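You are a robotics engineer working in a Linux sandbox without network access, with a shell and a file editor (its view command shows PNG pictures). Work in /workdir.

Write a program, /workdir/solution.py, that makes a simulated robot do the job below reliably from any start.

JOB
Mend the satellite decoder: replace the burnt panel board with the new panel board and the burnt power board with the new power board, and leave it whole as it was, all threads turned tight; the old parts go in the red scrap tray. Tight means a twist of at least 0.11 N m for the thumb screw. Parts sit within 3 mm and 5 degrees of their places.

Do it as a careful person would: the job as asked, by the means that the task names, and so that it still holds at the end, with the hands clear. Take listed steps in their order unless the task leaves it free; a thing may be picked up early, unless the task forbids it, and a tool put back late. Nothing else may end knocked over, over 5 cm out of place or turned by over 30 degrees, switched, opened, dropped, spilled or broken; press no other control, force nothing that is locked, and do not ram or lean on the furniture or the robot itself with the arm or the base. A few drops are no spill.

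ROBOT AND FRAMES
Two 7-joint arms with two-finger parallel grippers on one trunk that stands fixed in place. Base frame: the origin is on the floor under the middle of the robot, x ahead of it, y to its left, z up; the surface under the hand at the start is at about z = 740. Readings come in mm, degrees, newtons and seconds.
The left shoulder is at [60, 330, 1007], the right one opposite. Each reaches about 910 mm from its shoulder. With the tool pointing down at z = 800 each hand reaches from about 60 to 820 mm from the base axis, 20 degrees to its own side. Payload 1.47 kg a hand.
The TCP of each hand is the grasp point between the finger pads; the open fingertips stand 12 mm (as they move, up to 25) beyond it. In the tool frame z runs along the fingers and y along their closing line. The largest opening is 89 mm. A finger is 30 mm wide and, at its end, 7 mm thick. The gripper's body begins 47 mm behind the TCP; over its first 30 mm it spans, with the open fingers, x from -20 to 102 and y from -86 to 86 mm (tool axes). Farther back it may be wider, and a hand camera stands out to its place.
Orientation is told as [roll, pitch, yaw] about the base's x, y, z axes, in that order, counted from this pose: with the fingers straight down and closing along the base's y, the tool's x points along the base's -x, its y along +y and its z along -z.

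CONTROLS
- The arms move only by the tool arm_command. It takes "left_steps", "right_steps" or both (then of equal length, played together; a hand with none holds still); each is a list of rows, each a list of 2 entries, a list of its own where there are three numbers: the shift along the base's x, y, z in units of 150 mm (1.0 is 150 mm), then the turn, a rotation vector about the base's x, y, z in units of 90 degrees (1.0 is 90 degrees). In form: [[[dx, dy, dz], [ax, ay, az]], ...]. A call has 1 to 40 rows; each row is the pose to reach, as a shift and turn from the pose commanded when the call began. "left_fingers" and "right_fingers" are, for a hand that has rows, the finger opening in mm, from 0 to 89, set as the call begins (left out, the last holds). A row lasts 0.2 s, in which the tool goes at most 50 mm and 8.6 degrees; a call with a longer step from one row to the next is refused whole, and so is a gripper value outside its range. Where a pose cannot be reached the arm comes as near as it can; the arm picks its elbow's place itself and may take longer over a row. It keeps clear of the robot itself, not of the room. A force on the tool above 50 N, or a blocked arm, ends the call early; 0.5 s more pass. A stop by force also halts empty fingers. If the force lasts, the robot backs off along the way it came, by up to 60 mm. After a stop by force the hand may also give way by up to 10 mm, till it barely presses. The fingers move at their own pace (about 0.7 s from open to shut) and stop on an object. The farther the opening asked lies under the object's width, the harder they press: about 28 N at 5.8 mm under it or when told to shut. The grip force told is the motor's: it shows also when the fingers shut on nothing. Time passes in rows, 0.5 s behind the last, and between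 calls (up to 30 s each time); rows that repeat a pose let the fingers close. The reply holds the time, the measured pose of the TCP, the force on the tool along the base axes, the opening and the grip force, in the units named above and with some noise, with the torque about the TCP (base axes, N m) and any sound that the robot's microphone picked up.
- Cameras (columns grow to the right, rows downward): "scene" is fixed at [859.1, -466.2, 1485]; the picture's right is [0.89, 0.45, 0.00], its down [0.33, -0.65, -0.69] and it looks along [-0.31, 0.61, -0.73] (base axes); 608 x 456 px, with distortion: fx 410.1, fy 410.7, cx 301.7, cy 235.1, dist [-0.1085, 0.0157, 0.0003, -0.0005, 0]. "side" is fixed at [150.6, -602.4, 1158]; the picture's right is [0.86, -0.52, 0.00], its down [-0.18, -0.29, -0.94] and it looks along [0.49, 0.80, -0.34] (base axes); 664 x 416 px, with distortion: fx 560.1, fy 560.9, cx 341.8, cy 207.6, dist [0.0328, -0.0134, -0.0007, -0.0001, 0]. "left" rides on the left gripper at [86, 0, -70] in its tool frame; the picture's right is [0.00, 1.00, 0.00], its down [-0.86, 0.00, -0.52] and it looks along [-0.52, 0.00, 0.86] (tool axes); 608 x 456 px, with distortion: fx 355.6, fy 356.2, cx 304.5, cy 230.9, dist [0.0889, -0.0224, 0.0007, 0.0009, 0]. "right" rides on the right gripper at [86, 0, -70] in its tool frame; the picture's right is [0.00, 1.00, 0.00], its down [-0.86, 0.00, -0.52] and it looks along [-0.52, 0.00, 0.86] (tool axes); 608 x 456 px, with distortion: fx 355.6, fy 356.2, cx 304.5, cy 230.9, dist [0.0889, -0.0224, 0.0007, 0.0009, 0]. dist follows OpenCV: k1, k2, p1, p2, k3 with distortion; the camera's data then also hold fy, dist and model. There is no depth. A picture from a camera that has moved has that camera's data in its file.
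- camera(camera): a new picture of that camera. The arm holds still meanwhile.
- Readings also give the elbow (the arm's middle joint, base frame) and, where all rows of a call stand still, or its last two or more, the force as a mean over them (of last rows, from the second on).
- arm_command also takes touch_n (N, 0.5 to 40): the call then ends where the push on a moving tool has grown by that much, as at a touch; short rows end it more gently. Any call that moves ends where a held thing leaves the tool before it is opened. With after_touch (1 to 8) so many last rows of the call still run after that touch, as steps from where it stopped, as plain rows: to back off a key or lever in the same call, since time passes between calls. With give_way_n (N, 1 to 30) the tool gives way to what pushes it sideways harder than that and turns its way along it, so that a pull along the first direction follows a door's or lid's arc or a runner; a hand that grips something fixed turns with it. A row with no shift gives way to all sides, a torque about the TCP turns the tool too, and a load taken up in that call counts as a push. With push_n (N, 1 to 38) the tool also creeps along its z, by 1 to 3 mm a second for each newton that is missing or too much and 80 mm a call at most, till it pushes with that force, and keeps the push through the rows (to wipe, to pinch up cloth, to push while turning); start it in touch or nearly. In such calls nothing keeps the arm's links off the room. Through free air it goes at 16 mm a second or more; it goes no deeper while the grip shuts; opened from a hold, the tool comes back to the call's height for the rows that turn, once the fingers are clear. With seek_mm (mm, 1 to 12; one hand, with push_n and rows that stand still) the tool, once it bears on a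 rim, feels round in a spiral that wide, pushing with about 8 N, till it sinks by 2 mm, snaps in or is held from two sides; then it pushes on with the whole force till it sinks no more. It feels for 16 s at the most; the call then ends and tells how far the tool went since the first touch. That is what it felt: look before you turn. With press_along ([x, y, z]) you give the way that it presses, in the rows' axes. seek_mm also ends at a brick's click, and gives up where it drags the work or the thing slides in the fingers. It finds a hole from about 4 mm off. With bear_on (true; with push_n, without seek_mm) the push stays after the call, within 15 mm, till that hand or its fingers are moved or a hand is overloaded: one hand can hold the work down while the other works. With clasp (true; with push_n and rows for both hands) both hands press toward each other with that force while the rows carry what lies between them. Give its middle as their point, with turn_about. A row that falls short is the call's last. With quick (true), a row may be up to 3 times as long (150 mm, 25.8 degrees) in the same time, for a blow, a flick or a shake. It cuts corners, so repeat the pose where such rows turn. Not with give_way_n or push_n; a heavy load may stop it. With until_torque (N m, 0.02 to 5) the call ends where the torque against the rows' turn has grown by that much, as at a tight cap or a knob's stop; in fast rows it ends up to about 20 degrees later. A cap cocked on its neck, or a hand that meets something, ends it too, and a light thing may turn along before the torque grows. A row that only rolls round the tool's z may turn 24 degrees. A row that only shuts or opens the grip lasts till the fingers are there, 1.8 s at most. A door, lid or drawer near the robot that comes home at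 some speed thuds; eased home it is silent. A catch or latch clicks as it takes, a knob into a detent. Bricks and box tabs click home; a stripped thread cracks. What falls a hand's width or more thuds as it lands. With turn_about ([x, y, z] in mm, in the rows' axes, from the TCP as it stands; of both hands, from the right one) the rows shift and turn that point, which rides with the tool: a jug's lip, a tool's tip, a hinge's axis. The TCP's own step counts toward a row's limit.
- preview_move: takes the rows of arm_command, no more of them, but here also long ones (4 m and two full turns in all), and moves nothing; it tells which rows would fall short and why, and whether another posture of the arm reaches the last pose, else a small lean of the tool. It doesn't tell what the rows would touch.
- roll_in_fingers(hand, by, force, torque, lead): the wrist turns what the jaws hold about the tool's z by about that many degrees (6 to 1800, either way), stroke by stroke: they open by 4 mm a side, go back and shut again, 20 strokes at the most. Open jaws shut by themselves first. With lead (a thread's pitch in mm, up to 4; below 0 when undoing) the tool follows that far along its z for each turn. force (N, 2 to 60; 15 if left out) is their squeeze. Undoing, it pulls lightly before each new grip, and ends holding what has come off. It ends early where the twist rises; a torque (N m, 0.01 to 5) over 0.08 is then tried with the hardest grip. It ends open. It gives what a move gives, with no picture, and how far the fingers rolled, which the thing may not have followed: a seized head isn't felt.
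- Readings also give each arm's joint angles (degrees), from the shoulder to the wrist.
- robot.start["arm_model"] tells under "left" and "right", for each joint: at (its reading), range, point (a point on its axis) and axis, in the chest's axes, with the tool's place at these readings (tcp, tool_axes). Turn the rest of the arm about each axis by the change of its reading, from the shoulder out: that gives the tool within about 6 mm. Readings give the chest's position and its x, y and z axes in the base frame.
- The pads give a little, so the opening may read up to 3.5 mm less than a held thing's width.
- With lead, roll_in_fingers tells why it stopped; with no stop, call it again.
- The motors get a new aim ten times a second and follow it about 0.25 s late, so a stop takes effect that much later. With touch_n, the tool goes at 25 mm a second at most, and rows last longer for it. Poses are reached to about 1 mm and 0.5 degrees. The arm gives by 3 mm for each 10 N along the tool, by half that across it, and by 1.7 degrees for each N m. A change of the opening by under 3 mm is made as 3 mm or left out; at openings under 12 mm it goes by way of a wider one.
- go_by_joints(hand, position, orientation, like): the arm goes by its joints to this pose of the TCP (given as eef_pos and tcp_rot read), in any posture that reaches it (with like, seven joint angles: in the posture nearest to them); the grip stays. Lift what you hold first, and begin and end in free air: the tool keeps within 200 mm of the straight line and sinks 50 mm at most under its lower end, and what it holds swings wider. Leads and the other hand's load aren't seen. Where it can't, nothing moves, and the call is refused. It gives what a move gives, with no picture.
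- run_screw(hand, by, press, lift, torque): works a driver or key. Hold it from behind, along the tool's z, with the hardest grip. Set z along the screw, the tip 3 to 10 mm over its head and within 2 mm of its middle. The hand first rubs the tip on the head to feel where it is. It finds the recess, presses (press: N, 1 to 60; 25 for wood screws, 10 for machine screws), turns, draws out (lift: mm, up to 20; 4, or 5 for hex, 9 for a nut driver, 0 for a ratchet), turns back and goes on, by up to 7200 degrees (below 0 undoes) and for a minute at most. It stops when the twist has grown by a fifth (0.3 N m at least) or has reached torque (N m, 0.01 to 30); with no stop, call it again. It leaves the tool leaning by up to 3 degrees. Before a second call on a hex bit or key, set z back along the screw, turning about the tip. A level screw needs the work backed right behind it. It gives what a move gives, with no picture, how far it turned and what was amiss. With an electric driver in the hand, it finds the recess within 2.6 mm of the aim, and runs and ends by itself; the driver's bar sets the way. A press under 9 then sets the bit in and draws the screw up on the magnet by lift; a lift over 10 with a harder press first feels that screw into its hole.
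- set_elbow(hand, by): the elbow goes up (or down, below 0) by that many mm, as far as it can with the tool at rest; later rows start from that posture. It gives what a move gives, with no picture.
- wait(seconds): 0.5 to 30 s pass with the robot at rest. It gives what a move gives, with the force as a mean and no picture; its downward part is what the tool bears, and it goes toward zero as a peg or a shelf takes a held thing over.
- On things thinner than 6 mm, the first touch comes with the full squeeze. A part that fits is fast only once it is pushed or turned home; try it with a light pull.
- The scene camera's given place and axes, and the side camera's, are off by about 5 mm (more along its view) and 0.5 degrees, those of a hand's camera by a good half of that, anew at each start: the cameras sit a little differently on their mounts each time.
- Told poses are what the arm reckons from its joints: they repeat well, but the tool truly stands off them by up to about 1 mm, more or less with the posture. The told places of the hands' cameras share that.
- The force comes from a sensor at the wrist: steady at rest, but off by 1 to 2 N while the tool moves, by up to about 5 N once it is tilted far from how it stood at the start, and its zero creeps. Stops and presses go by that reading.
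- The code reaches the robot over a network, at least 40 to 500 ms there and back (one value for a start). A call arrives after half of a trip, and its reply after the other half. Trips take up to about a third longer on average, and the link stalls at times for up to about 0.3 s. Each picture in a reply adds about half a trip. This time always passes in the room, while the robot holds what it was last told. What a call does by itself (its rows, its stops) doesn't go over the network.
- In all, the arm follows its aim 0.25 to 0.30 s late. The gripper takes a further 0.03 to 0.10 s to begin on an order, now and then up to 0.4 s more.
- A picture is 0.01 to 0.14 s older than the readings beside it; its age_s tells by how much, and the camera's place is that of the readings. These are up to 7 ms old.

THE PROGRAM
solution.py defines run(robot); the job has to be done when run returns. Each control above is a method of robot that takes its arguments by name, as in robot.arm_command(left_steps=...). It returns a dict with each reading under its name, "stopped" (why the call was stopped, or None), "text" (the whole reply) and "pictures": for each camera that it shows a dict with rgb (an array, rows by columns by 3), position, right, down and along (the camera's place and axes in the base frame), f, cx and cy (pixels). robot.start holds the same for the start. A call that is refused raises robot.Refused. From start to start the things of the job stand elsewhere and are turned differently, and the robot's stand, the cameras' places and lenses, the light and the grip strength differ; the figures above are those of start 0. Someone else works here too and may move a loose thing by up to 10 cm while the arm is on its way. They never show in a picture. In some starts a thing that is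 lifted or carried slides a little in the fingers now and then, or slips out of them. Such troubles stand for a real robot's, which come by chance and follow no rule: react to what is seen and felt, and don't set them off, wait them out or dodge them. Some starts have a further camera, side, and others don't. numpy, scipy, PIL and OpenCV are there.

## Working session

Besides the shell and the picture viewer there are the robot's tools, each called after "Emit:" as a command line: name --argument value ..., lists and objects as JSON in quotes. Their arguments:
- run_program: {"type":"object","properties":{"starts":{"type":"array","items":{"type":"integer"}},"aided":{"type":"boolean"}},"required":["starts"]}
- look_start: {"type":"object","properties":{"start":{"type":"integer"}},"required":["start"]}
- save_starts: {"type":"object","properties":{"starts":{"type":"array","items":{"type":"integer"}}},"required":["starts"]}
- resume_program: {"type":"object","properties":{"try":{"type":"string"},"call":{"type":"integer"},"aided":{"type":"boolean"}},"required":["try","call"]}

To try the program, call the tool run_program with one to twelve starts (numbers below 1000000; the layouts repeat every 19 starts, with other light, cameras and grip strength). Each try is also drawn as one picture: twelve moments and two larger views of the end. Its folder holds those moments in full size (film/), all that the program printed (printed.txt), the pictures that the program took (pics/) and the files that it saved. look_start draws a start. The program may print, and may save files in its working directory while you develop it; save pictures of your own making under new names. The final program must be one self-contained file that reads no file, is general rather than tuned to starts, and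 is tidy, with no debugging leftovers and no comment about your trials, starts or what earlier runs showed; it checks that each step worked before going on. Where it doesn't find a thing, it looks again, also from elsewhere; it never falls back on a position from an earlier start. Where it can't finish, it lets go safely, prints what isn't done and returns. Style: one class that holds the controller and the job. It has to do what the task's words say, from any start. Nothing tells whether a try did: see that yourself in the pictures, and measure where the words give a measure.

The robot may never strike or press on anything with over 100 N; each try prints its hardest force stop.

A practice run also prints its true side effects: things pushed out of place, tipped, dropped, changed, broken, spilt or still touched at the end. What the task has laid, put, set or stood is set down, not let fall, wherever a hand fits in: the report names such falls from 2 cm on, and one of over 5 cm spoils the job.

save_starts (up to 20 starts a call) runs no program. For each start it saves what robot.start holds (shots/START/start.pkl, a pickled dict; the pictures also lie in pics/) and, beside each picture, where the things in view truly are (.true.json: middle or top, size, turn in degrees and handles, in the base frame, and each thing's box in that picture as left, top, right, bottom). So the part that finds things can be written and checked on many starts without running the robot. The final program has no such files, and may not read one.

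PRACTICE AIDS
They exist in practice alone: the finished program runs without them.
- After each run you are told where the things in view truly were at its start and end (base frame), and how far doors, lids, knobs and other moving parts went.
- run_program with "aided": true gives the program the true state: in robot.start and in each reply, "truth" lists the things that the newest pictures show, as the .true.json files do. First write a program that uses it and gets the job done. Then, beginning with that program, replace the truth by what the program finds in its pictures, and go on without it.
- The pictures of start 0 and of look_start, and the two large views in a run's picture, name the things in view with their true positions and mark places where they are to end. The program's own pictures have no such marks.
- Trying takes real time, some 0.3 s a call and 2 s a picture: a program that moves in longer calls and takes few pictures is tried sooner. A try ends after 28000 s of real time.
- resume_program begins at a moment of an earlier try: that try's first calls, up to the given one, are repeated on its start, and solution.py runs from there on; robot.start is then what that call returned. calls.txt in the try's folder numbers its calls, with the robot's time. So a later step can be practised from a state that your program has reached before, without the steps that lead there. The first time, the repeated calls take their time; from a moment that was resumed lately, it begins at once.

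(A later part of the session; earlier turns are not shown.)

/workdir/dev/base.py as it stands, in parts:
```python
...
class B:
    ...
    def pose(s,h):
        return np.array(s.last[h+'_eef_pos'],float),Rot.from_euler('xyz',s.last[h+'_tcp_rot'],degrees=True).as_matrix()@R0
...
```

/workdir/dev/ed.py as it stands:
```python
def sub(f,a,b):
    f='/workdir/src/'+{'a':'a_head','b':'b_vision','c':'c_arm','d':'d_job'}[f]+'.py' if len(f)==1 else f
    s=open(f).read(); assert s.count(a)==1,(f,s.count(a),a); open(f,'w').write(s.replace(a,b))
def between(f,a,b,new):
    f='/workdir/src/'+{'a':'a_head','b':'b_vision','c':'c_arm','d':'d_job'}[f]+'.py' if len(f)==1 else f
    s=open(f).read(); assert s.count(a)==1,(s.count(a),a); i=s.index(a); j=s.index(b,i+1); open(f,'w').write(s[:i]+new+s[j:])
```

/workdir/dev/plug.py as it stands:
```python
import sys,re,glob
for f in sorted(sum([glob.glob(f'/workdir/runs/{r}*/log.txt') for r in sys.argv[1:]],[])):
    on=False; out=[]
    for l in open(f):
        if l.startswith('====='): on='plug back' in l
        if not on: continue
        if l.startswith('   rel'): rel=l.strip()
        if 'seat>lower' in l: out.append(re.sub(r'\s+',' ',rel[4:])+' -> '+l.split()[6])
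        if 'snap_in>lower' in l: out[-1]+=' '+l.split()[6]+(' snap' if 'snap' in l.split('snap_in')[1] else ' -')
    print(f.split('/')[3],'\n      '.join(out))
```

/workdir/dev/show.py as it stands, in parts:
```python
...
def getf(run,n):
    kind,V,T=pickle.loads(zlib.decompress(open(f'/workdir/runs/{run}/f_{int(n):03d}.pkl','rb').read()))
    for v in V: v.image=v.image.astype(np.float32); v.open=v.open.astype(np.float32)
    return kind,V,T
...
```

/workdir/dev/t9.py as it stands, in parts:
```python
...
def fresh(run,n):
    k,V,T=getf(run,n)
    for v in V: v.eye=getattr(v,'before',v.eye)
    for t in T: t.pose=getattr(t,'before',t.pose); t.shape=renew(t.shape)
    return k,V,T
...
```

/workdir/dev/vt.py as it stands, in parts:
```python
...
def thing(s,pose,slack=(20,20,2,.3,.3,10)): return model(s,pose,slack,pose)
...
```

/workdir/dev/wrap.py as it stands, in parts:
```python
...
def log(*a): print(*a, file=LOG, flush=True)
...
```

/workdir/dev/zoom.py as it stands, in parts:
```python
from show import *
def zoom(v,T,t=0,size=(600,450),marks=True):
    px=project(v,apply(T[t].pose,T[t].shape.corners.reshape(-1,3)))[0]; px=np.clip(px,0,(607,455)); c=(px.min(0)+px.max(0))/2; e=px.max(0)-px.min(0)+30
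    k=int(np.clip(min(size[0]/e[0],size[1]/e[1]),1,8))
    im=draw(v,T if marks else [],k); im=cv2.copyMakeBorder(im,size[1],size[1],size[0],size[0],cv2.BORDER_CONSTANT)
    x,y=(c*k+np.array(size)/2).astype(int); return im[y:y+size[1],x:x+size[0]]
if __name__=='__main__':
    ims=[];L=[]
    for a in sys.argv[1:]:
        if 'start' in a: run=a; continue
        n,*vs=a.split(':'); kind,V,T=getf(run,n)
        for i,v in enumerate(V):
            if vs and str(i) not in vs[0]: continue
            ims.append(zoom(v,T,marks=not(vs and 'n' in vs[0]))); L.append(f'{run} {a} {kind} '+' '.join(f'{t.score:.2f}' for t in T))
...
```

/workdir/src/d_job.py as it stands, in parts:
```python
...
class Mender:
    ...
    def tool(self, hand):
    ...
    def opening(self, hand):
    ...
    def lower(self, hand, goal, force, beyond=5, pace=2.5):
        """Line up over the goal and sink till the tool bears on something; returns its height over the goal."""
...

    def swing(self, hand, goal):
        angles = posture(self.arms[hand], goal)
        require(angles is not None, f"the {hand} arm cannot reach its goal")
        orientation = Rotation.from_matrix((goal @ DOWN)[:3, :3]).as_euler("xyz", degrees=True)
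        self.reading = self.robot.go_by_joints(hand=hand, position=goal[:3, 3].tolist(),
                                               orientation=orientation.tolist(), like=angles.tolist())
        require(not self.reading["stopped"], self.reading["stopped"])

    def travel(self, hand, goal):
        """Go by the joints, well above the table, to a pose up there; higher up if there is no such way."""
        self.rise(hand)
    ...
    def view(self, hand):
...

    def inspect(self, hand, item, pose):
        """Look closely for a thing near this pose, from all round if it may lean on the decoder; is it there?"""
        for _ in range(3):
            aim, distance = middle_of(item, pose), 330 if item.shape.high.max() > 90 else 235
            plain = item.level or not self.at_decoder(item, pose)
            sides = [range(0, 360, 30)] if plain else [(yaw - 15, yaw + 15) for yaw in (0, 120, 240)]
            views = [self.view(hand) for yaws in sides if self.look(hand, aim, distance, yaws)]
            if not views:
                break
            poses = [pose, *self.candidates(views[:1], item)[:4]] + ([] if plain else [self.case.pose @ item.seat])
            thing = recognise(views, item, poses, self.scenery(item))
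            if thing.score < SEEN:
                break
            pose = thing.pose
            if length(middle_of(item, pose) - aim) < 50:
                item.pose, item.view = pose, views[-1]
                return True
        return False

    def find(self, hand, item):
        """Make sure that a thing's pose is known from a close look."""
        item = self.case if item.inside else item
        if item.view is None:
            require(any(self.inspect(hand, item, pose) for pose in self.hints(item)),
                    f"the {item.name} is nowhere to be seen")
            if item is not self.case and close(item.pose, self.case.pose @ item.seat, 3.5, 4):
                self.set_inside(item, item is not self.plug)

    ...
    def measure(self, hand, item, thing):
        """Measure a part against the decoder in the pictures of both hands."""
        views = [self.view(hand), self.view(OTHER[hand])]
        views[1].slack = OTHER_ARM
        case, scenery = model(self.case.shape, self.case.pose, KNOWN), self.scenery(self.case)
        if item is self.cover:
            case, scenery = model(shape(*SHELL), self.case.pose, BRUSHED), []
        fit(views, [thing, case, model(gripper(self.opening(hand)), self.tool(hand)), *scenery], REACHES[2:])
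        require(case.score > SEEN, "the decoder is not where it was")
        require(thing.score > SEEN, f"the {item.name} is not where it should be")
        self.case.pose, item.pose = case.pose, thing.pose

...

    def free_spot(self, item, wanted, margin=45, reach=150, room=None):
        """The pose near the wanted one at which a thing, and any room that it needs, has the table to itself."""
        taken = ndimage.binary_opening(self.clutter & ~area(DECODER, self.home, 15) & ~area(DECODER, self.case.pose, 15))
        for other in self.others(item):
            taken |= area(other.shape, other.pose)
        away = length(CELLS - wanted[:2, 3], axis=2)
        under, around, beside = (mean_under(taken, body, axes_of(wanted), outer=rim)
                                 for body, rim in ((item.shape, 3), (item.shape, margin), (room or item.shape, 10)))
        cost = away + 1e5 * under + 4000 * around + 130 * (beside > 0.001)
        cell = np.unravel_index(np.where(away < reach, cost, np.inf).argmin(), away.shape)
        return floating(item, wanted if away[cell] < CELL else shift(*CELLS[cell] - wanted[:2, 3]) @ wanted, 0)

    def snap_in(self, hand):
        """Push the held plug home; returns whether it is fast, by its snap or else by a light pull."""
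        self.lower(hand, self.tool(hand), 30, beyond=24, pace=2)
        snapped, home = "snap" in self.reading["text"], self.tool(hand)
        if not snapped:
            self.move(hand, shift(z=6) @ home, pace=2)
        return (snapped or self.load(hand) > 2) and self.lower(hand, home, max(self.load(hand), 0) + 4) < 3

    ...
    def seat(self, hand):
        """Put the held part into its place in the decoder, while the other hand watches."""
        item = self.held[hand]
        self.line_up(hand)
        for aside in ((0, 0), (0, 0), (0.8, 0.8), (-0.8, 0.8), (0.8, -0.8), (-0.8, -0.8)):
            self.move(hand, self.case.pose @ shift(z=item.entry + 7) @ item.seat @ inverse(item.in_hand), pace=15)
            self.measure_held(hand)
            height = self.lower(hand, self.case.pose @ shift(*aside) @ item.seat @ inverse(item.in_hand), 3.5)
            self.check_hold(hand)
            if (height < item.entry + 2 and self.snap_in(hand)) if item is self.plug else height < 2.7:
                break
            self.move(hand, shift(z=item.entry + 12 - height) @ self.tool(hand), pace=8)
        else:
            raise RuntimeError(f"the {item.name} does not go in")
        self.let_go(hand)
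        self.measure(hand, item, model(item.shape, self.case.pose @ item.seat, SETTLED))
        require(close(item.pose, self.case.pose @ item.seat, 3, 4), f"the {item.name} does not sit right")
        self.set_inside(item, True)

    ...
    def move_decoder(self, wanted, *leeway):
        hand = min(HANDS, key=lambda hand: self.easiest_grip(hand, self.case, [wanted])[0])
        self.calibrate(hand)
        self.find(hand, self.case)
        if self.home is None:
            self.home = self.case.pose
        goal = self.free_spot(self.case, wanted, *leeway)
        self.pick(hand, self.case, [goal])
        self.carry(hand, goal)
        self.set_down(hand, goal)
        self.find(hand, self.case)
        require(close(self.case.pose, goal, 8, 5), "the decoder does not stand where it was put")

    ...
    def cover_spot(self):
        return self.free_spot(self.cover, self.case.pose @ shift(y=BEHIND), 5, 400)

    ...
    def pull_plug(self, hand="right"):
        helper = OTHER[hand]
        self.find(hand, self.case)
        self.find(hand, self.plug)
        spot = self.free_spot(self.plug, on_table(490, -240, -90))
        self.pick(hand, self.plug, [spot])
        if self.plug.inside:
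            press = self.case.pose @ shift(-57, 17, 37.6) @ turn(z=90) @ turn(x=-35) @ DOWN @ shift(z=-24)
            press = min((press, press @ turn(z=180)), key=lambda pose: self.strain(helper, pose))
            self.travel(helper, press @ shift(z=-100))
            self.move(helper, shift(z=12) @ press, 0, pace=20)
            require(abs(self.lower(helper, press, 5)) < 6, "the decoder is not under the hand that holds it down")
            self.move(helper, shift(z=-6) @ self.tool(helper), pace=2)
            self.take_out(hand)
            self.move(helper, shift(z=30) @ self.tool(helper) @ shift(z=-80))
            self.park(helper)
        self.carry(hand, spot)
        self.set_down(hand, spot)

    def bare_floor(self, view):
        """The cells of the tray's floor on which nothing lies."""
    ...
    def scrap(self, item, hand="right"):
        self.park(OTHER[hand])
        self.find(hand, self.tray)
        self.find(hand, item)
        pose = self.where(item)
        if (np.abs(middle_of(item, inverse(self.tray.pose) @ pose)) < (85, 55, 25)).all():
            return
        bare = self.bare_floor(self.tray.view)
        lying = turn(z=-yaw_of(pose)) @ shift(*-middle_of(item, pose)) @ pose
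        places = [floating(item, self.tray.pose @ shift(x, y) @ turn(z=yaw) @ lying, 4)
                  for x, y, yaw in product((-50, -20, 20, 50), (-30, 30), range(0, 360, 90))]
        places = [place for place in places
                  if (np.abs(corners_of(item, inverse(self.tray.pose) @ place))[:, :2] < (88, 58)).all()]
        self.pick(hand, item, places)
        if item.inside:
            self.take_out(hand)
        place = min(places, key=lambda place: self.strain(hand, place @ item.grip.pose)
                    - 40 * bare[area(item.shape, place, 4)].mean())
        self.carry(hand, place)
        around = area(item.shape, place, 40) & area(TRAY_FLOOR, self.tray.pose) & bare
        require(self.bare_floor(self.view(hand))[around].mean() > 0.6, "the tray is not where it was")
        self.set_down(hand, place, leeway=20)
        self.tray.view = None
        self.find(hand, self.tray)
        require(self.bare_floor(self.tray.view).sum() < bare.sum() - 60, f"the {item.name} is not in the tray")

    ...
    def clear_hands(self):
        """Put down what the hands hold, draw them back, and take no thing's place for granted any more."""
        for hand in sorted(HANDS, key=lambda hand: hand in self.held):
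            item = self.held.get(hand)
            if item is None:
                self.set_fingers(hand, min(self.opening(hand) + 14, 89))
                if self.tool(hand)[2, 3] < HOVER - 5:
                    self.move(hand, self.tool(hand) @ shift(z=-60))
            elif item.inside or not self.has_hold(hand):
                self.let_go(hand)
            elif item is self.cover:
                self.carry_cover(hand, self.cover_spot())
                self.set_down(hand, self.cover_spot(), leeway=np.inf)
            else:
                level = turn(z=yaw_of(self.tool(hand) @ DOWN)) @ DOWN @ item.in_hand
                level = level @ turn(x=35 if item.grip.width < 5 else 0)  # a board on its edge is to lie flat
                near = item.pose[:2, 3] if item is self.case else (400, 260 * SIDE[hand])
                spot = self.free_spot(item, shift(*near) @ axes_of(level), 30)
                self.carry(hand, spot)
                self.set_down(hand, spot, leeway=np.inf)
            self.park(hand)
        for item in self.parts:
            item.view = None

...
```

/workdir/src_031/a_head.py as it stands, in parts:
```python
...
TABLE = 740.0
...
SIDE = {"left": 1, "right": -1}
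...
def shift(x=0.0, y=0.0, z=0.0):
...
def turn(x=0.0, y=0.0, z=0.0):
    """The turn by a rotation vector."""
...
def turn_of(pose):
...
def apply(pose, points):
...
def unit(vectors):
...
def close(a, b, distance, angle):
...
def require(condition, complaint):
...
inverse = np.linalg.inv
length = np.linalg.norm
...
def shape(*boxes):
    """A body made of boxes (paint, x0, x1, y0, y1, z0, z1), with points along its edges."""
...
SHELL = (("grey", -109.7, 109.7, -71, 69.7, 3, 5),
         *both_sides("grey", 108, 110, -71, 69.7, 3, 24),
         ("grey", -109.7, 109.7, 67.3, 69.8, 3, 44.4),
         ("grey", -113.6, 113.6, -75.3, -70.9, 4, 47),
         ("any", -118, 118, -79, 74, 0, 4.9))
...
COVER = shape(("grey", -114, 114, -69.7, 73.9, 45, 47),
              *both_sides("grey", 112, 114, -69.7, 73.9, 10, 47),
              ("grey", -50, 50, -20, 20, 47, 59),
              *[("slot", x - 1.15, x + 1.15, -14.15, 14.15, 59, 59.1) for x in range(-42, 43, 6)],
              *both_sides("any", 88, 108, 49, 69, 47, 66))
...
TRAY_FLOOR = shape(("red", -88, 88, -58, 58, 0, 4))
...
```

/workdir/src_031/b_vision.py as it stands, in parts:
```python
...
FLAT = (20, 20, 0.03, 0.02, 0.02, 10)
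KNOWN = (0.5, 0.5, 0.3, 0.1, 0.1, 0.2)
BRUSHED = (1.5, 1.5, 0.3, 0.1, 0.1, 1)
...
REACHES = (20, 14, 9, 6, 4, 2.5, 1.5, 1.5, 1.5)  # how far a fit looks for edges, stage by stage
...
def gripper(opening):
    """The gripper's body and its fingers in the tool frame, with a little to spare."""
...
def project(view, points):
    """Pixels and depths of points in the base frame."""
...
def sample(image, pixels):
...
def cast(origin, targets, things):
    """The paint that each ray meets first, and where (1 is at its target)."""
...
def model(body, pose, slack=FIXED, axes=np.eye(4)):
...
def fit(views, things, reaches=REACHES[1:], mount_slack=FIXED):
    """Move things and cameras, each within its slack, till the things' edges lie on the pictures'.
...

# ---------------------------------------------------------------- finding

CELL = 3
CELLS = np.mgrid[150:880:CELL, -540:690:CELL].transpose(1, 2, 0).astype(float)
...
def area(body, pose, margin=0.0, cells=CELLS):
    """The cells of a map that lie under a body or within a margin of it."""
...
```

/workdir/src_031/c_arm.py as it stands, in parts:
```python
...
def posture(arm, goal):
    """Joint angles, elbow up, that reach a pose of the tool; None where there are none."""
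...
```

View /workdir/v/a.png

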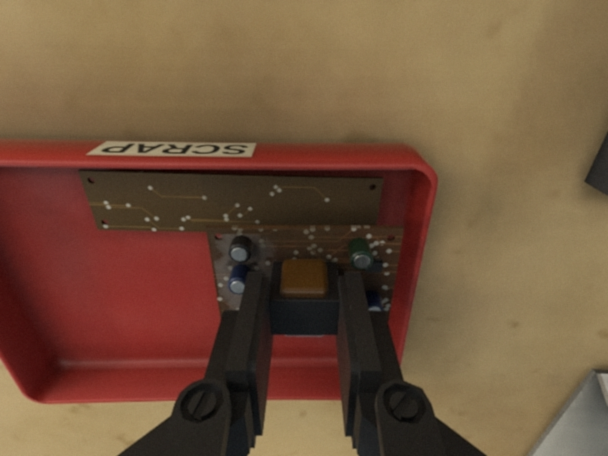

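```bash
cd /workdir && W=330 dev/lg 033_start38 188 191 "T (scrap|burnt|new|control|thumb|vented)"; python dev/plug.py 033; cat dev/t23.py; cp runs/033_start38/film/$(ls runs/033_start38/film | tail -1) v/b.png; ls runs/033_start38/film
```

```text
188 t423 seat>lower r 396.3 -58.6 804.0 | 0 2 180 F -0.2 0.3 2.2 Tz 0.0 w 23.9 28 q 25 46 TOUCH
 T link plug [(386, -58, 779, -90, 2)]
189 t426 snap_in>lower r 397.6 -59.1 794.2 | 0 2 180 F 0.0 0.1 1.5 Tz 0.01 w 23.9 28 q 24 47 stopped in row 13 (right hand): the force on the tool passed its limit at 50 N (the readings are from after the stop); the commanded pose is now the measured one heard: snap
 T link plug [(386, -59, 773, -90, 0)]
190 t427 snap_in>lower r 397.5 -59.1 794.2 | 0 2 180 F 0.2 0.1 1.1 Tz 0.0 w 23.9 28 q 24 47 TOUCH
191 t428 let_go>set_fingers r 397.5 -59.2 794.1 | 0 2 180 F -0.1 0.3 0.8 Tz 0.0 w 36.0 0 q 24 47 
033_start35 [ 39.4 -21.6 38.6] yaw 0.1 tilt [-0.9 0. ] -> 802.6 795.5 snap 795.5 -
033_start36 [ 39.2 -21.7 38.7] yaw 0.0 tilt [ 0.1 -0.1] -> 803.3 796.7 snap 796.7 -
033_start37 [ 39. -21.5 38.2] yaw 0.1 tilt [-0.3 -0.3] -> 805.1 797.1 snap 797.1 -
033_start38 [ 40. -20.9 38.4] yaw 0.0 tilt [-0.4 -0.2] -> 804.0 794.2 snap 794.2 -
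033_start39 [ 39.2 -19.8 39.1] yaw -0.0 tilt [-1.1 -0.1] -> 803.0 795.8 snap 795.8 -
033_start40 [ 39.5 -20.4 38.9] yaw 0.1 tilt [-0.7 -0.1] -> 804.3 794.6 snap 794.6 -
033_start41 [ 40.4 -20.3 38.7] yaw 0.0 tilt [-0.7 0. ] -> 801.6 794.7 snap 794.7 -
033_start42 [ 39.6 -20.7 38.9] yaw -0.2 tilt [ 0.3 -0. ] -> 804.8 796.8 snap 796.8 -
033_start43 [ 39.6 -20.8 38.6] yaw -0.0 tilt [0.4 0.3] -> 803.9 797.2 snap 797.2 -
033_start44 [ 38.9 -20.5 39.3] yaw 0.0 tilt [-0.3 0.2] -> 804.3 798.0 snap 798.0 -
033_start45 [ 39.2 -20.1 39.9] yaw 0.2 tilt [-1.6 0.1] -> 804.1 795.9 snap 795.9 -
033_start46 [ 40.1 -21.3 38.1] yaw -0.1 tilt [ 0.2 -0.1] -> 805.2 797.2 snap 797.2 -
from vt import *
exec(open('/workdir/src/d_job.py').read())
M=pickle.load(open('maps.pkl','rb')); arm_of=lambda *a:None; ims=[]
for s,(cl,T) in M.items():
    m=Mender(SimpleNamespace(start=None)); m.clutter=cl; m.case.pose=m.home=T['dec']; m.tray.pose=T['tr']; m.new_panel.pose=T['pa']; m.new_power.pose=T['pw']
    m.move_decoder=lambda w,*a: setattr(m.case,'pose',m.free_spot(m.case,w,*a)); m.fetch_decoder(); m.set_inside(m.cover,False); c=m.cover_spot()
    print(s,m.case.pose[:2,3],(inverse(m.case.pose)@c)[:2,3],round(m.skimming(m.cover,m.case.pose@shift(y=BEHIND),8)[2,3]-730))
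00_0s.png
01_29s.png
02_55s.png
03_81s.png
04_117s.png
05_153s.png
06_198s.png
07_250s.png
08_315s.png
09_401s.png
10_501s.png
11_594s.png
```

```bash
cd /workdir && cat > /tmp/e.py <<'E'
from ed import *
sub('b','''

# ---------------------------------------------------------------- finding''','''

def by_its_slots(view, pose):
    """The pose of the cover, moved by whole slots till all the slots of its vent lie on dark lines."""
    pixels = project(view, apply(pose, [(x, 0, 59) for x in range(-57, 58, 3)]))[0]
    light = np.log(sample(view.image, pixels[None])[0].sum(1) + 15)
    dark = np.minimum(light[:-1:2], light[2::2]) - light[1::2]
    return pose @ shift(6 * np.convolve(np.clip(dark, 0, 0.1), np.ones(15), "valid").argmax() - 12)


# ---------------------------------------------------------------- finding''')
between('d','    def swing(','        orientation =','''    def swing(self, hand, goal):
        """Go by the joints to a pose, or a little short of it if it is just out of reach."""
        inward = unit((self.arms[hand].points[0] - goal[:3, 3]) * (1, 1, 0))
        for _ in range(6):
            angles = posture(self.arms[hand], goal)
            if angles is not None:
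                break
            goal = shift(*15 * inward) @ goal
        require(angles is not None, f"the {hand} arm cannot reach its goal")
''')
sub('d','''        fit(views, [thing, case, model(gripper(self.opening(hand)), self.tool(hand)), *scenery], REACHES[2:])
''','''        things = [thing, case, model(gripper(self.opening(hand)), self.tool(hand)), *scenery]
        fit(views, things, REACHES[2:])
''')
sub('d','self.lower(hand, self.tool(hand), 30, beyond=24, pace=2)','self.lower(hand, self.tool(hand), 26, beyond=22, pace=1)')
E
PYTHONPATH=$PYTHONPATH:/workdir/dev python /tmp/e.py; cat dev/t9.py | head -30; cat dev/vt.py | head -20
```

```text
from zoom import *
from copy import copy
def renew(s):
    b=s.boxes
    for S in (PANEL,POWER,PLUG,COVER,DECODER,TRAY):
        if len(b)==len(S.boxes) and np.allclose(b[0][1:],S.boxes[0][1:],atol=1) and b[0][0]==S.boxes[0][0]: return S
    if len(b)>=len(BASE.boxes) and b[0]==BASE.boxes[0]: return shape(*BASE.boxes,*b[13:])
    return shape(*b)
def fresh(run,n):
    k,V,T=getf(run,n)
    for v in V: v.eye=getattr(v,'before',v.eye)
    for t in T: t.pose=getattr(t,'before',t.pose); t.shape=renew(t.shape)
    return k,V,T
if __name__=='__main__':
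  for run,ns in (('017_start0',(152,155,166,169,179)),('017_start3',(150,153,164,167)),('017_start5',(153,156)),('017_start18',(152,155))):
    for n in ns:
        k,V,T=fresh(run,n); t0=time.time()
        if k=='measure': V[1].slack=(2,2,2,.3,.3,.3)
        fit(V,T,(3,2.5,2,1.5,1,1)); d=inverse(T[0].before)@T[0].pose
        print(run,n,k,f'{T[0].score:.2f} {T[1].score:.2f}',d[:3,3],turn_of(d),desc(inverse(T[1].pose)@T[0].pose)+' '+desc(T[1].pose) if k=='measure' else desc(T[0].pose),f'{time.time()-t0:.2f}s')
  for s in (0,3,5,18):
    for g in (1,):
        k,V,T=fresh(f'017_start{s}',41)
        for v in V: v.image=(150*(v.image/150)**g).astype(np.float32)
        m=fit(V,T,(20, 14, 9, 6, 4, 2.5, 1.5, 1, 1),MOUNTED); G=[]
        for v in V:
            e=outline(v,T[0],T); a,_,f,_=edge_gaps(v,T[0].pose,e,1); sg=np.sign(e.contrast[:,0]-e.contrast[:,2]); G+=list((a*sg)[f&~e.fine])
        print(s,g,f'{T[0].score:.2f} med {np.median(G):.2f} mad {np.median(np.abs(G-np.median(G))):.3f}',m[:3,3],turn_of(m))
import sys,pickle,glob,time
exec(open('/workdir/src/a_head.py').read()+open('/workdir/src/b_vision.py').read()+open('/workdir/src/c_arm.py').read())
from u import load,sheet
np.set_printoptions(precision=2,suppress=True,linewidth=170)
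MOUNT=np.eye(4); MOUNT[:3,3]=86.3,0,-70; a=np.radians(31.1); MOUNT[:3,:3]=np.c_[[0,1,0],[-np.cos(a),0,-np.sin(a)],[-np.sin(a),0,np.cos(a)]]
MR=shift(-0.77,1.02,2.73)@turn(-0.16,0.03,-0.07)
def gains_of(rgbs):
    px=np.concatenate([cv2.blur(r,(5,5))[::6,::6].reshape(-1,3) for r in rgbs]).astype(float)+1
    ok=(px[:,0]>1.15*px[:,2])&(px[:,0]<1.6*px[:,1])&(px[:,0]>.95*px[:,1])&(px.max(1)<250); px=px[ok]; px=px[px[:,1]>=np.median(px[:,1])]
    g=np.array(PAINTS['table'][0])/np.median(px/px[:,1:2],0); return g/g[1]
def mk(p,opening,corr=np.eye(4),gains=None,slack=FIXED):
    v=view_of(p,gains_of([p['rgb']]) if gains is None else gains,corr,opening); v.slack=slack; v.tool=v.eye@inverse(corr)@inverse(CAMERA); return v
def thing(s,pose,slack=(20,20,2,.3,.3,10)): return model(s,pose,slack,pose)
def draw(v,things,k=1,reach=1):
    im=(255*(np.clip(v.image[:,:,::-1],0,255)/255)**.75*(.6+.4*v.open[...,None])).astype(np.uint8); im=cv2.resize(im,None,fx=k,fy=k,interpolation=cv2.INTER_CUBIC)
    for t in things:
        e=outline(v,t,things)
        if not len(e.points): continue
        g,_,f,_=edge_gaps(v,t.pose,e,reach); px=project(v,apply(t.pose,e.points))[0]
        for q,gg,ff in zip(px,g,f): cv2.circle(im,tuple(np.round((q+.5)*k-.5).astype(int).tolist()),1,(0,0,255) if not ff else (0,255,0) if abs(gg)<.5 else (0,255,255) if abs(gg)<1.2 else (255,0,255),-1)
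```

```bash
cd /workdir/dev && cat > t25.py <<'E'
from t9 import *
import os
rng=np.random.default_rng(0); D=[];P=[]
for run in sorted(glob.glob('../runs/03[13]_start*')):
    run=run.split('/')[-1]; out=[]
    for f in sorted(glob.glob(f'../runs/{run}/f_*.pkl')):
        n=int(f[-7:-4])
        if n<230: continue
        k,V,T=getf(run,n)
        if k!='measure' or len(T[0].shape.boxes)!=len(COVER.boxes): continue
        joint=T[0].pose.copy(); k,V,T=fresh(run,n); th=T[0]; prior=th.pose.copy()
        def solve(p):
            th.pose=p; fit(V[:1],[th,model(T[1].shape,T[1].pose)],REACHES[2:]); return by_its_slots(V[0],th.pose),th.score
        a,s=solve(prior); d=inverse(joint@shift(z=50))@a@shift(z=50); D.append(np.r_[d[:3,3],turn_of(d),s])
        if abs(d[0,3])>1.5 or abs(turn_of(d)).max()>.7: out.append(f'{n}:{d[:3,3]}{turn_of(d)}')
        if th.slack[0]>3:
            e=rng.uniform(-1,1,3)*(6,8,5); b,s=solve(prior@shift(e[0],0,59+abs(e[1]))@turn(y=e[2])@shift(z=-59)); d=inverse(a@shift(z=50))@b@shift(z=50); P.append(close(d,np.eye(4),1,.7))
            if not P[-1]: out.append(f'P{n}:{e}->{d[:3,3]}{turn_of(d)}{s:.2f}')
    print(run,*out)
D=np.array(D); ok=abs(D[:,0])<3; print(D[ok].mean(0),D[ok].std(0),D[:,-1].min(),len(D),np.mean(P))
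E
timeout 570 python t25.py
```

```text
031_start10 P251:[ 1.64 -3.68 -4.59]->[12.03 -0.01 -0.01][-0.03  0.06  0.12]0.43 257:[ 6.29 -0.02  0.22][-0.08  0.2   0.06] 261:[ 0.62 -0.01  0.46][-0.37 -0.8  -0.49]
031_start11
031_start13 P419:[-0.9   1.92  4.95]->[-5.96 -0.   -0.05][ 0.03 -0.   -0.02]0.44
031_start33
031_start34
031_start7
031_start8
031_start9
033_start35
033_start36
033_start37
033_start38
033_start39
033_start40 268:[ 5.85  0.01 -0.12][0.16 0.24 0.04] 272:[ 7.35 -0.18  1.29][-0.77 -0.82 -0.61] 297:[ 5.94 -0.02  0.07][-0.07 -0.   -0.07]
033_start41
033_start42 252:[ 5.94  0.   -0.03][0.08 0.21 0.07] 256:[6.08 0.01 0.03][-0.05 -0.23 -0.13] P281:[0.93 1.64 4.62]->[-5.93  0.   -0.1 ][ 0.05  0.04 -0.02]0.41
033_start43 251:[ 5.88  0.01 -0.11][0.13 0.25 0.04] 255:[6.03 0.   0.01][-0.01 -0.11 -0.06] 260:[ 5.98  0.   -0.02][ 0.01 -0.02 -0.01] 285:[ 5.95 -0.01  0.05][-0.05  0.01 -0.05]
033_start44 P248:[ 1.61 -0.05 -3.36]->[11.82  0.02 -0.19][0.08 0.03 0.07]0.45
033_start45
033_start46
[ 0.04 -0.01  0.09 -0.06 -0.04 -0.03  0.98] [0.1  0.02 0.12 0.08 0.11 0.07 0.04] 0.8125 100 0.9540229885057471
```

```bash
cd /workdir && cat > /tmp/e.py <<'E'
from ed import *
sub('b','range(-57, 58, 3)','range(-75, 76, 3)')
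sub('b','.argmax() - 12)','.argmax() - 30)')
sub('b','KNOWN = (','MEASURED = (0.01,) * 6\nKNOWN = (')
sub('d','''            case, scenery = model(shape(*SHELL), self.case.pose, BRUSHED), []
        things = [thing, case, model(gripper(self.opening(hand)), self.tool(hand)), *scenery]
        fit(views, things, REACHES[2:])
''','''            case, scenery = model(shape(*SHELL), self.case.pose, BRUSHED), []
            fit(views[:1], [thing, model(case.shape, case.pose)], REACHES[2:])
            thing.pose, thing.slack = by_its_slots(views[0], thing.pose), MEASURED
        fit(views, [thing, case, model(gripper(self.opening(hand)), self.tool(hand)), *scenery], REACHES[2:])
''')
sub('d','''            if item is not self.case and close(item.pose, self.case.pose @ item.seat, 3.5, 4):''','''            if item is not self.case and self.in_place(item):''')
sub('d','require(close(item.pose, self.case.pose @ item.seat, 3, 4), f','require(self.in_place(item), f')
sub('d','''    def inspect(self''','''    def in_place(self, item):
        off = inverse(self.case.pose @ item.seat) @ item.pose
        if item is self.cover:
            off[0, 3] /= 4  # its sides leave it no play, but hide the decoder's own
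        return close(off, np.eye(4), 3.2, 4)

    def inspect(self''')
sub('d','''        around = area(item.shape, place, 40) & area(TRAY_FLOOR, self.tray.pose) & bare
        require(self.bare_floor(self.view(hand))[around].mean() > 0.6, "the tray is not where it was")
''','''        view, around = self.view(hand), area(item.shape, place, 40) & bare
        floor = np.insert(CELLS[around], 2, TABLE + 4, 1)
        hidden = cast(view.eye[:3, 3], floor, [model(item.shape, item.pose)])[1] < 1
        require(np.mean(self.bare_floor(view)[around] | hidden) > 0.7, "the tray is not where it was")
''')
sub('d','def free_spot(self, item, wanted, margin=45, reach=150, room=None):','def free_spot(self, hand, item, wanted, margin=45, reach=150, room=None):')
sub('d','''        cost = away + 1e5 * under + 4000 * around + 130 * (beside > 0.001)
''','''        stretch = np.maximum(length(CELLS - self.arms[hand].points[0, :2], axis=2) - 700, 0)
        cost = away + 1e5 * under + 4000 * around + 130 * (beside > 0.001) + 5 * stretch
''')
sub('d','self.free_spot(self.case, wanted','self.free_spot(hand, self.case, wanted')
sub('d','self.free_spot(self.cover, self.case','self.free_spot("right", self.cover, self.case')
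sub('d','self.free_spot(self.plug,','self.free_spot(hand, self.plug,')
sub('d','self.free_spot(item, shift','self.free_spot(hand, item, shift')
sub('/workdir/dev/t23.py',"arm_of=lambda *a:None","arm_of=lambda s,h:SimpleNamespace(points=np.array([[60,330*SIDE[h],1007]]))")
sub('/workdir/dev/t23.py',"m.free_spot(m.case","m.free_spot('right',m.case")
sub('/workdir/dev/t23.py',"-730))","-730),[round(length(T['dec'][:2,3]-(60,y))) for y in (330,-330)])")
E
PYTHONPATH=$PYTHONPATH:/workdir/dev python /tmp/e.py; python build.py dev troubles=8; cd dev; python t23.py; cd ..;  W=150 dev/lg 033_start40 134 142 "T (scrap|burnt|link|decoder|control|thumb|vented)"
```

```text
0 [420. -21.] [-108.  222.] 37 [623, 804]
1 [450. -20.] [  0. 175.] 26 [501, 546]
2 [450. -27.] [  0. 175.] 26 [521, 602]
3 [390. -84.] [ -0. 175.] 26 [655, 548]
4 [450.  18.] [ -3. 174.] 26 [562, 614]
5 [450. -20.] [  0. 175.] 26 [569, 647]
6 [450. -69.] [-39. 174.] 37 [667, 661]
7 [450. -20.] [  0. 175.] 26 [571, 660]
8 [450. -20.] [-44. 174.] 37 [591, 732]
9 [450. -20.] [  0. 175.] 26 [564, 557]
10 [450. -20.] [  0. 175.] 26 [619, 652]
11 [450.  18.] [ -3. 174.] 26 [561, 655]
12 [450.  18.] [ -3. 174.] 26 [651, 715]
13 [450.  21.] [ -3. 174.] 26 [572, 633]
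14 [426. -21.] [  0. 171.] 26 [593, 630]
15 [450. -20.] [  0. 175.] 26 [617, 627]
16 [450. -20.] [  0. 175.] 26 [641, 671]
17 [450. -20.] [  0. 175.] 26 [677, 639]
18 [450. -20.] [  0. 175.] 26 [637, 596]
134 t348 travel>swing l 701.2 137.2 896.5 | 0 0 60 F 0.1 -0.3 0.1 Tz 0.01 w 0.0 23 q 0 -104 
135 t351 look>set_fingers l 701.3 137.3 895.7 | 0 0 60 F 0.0 -0.3 -0.1 Tz 0.0 w 89.0 0 q 0 -103 
 recognise new panel board 1 0s 1.00 0.24 [700.1 137.8 747.8] yaw -148.2 tilt [90. 0.]
137 t354 travel>swing l 693.6 133.5 890.0 | 0 0 32 F 0.0 -0.3 -0.1 Tz 0.01 w 89.0 0 q 2 -130 
 fit confirm 1.00 [700.1 137.9 747.6] yaw -148.4 tilt [90.1 0.6] moved [-0.1 -0.2 0.1] [ 0.1 -0.2 -0.7]
 fit confirm 1.00 [700.1 137.9 747.7] yaw -148.4 tilt [90.1 0.6] moved [-0. 0.1 0. ] [ 0. 0. -0.]
139 t357 pick>move l 691.9 133.3 811.0 | 0 -1 32 F 0.0 -0.3 0.0 Tz 0.01 w 37.8 0 q 2 -130 
140 t360 pick>feel l 693.3 133.5 766.6 | 0 -1 32 F 0.1 -0.3 -0.1 Tz 0.01 w 37.8 0 q 2 -130 
 T new panel board [(630, 193, 744, -152, 90)]
141 t361 take_hold>set_fingers l 693.3 133.5 766.7 | 0 -1 32 F 0.1 -0.3 0.0 Tz 0.01 w 22.7 0 q 2 -130 
!!!!! 141 RuntimeError('the left hand has no proper hold of the new panel board')
===== draw the hands clear 141
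142 t362 clear_hands>set_fingers r 472.2 -392.1 1107.1 | 0 18 -45 F -0.7 0.4 0.5 Tz -0.03 w 89.0 0 q -2 -148 
```

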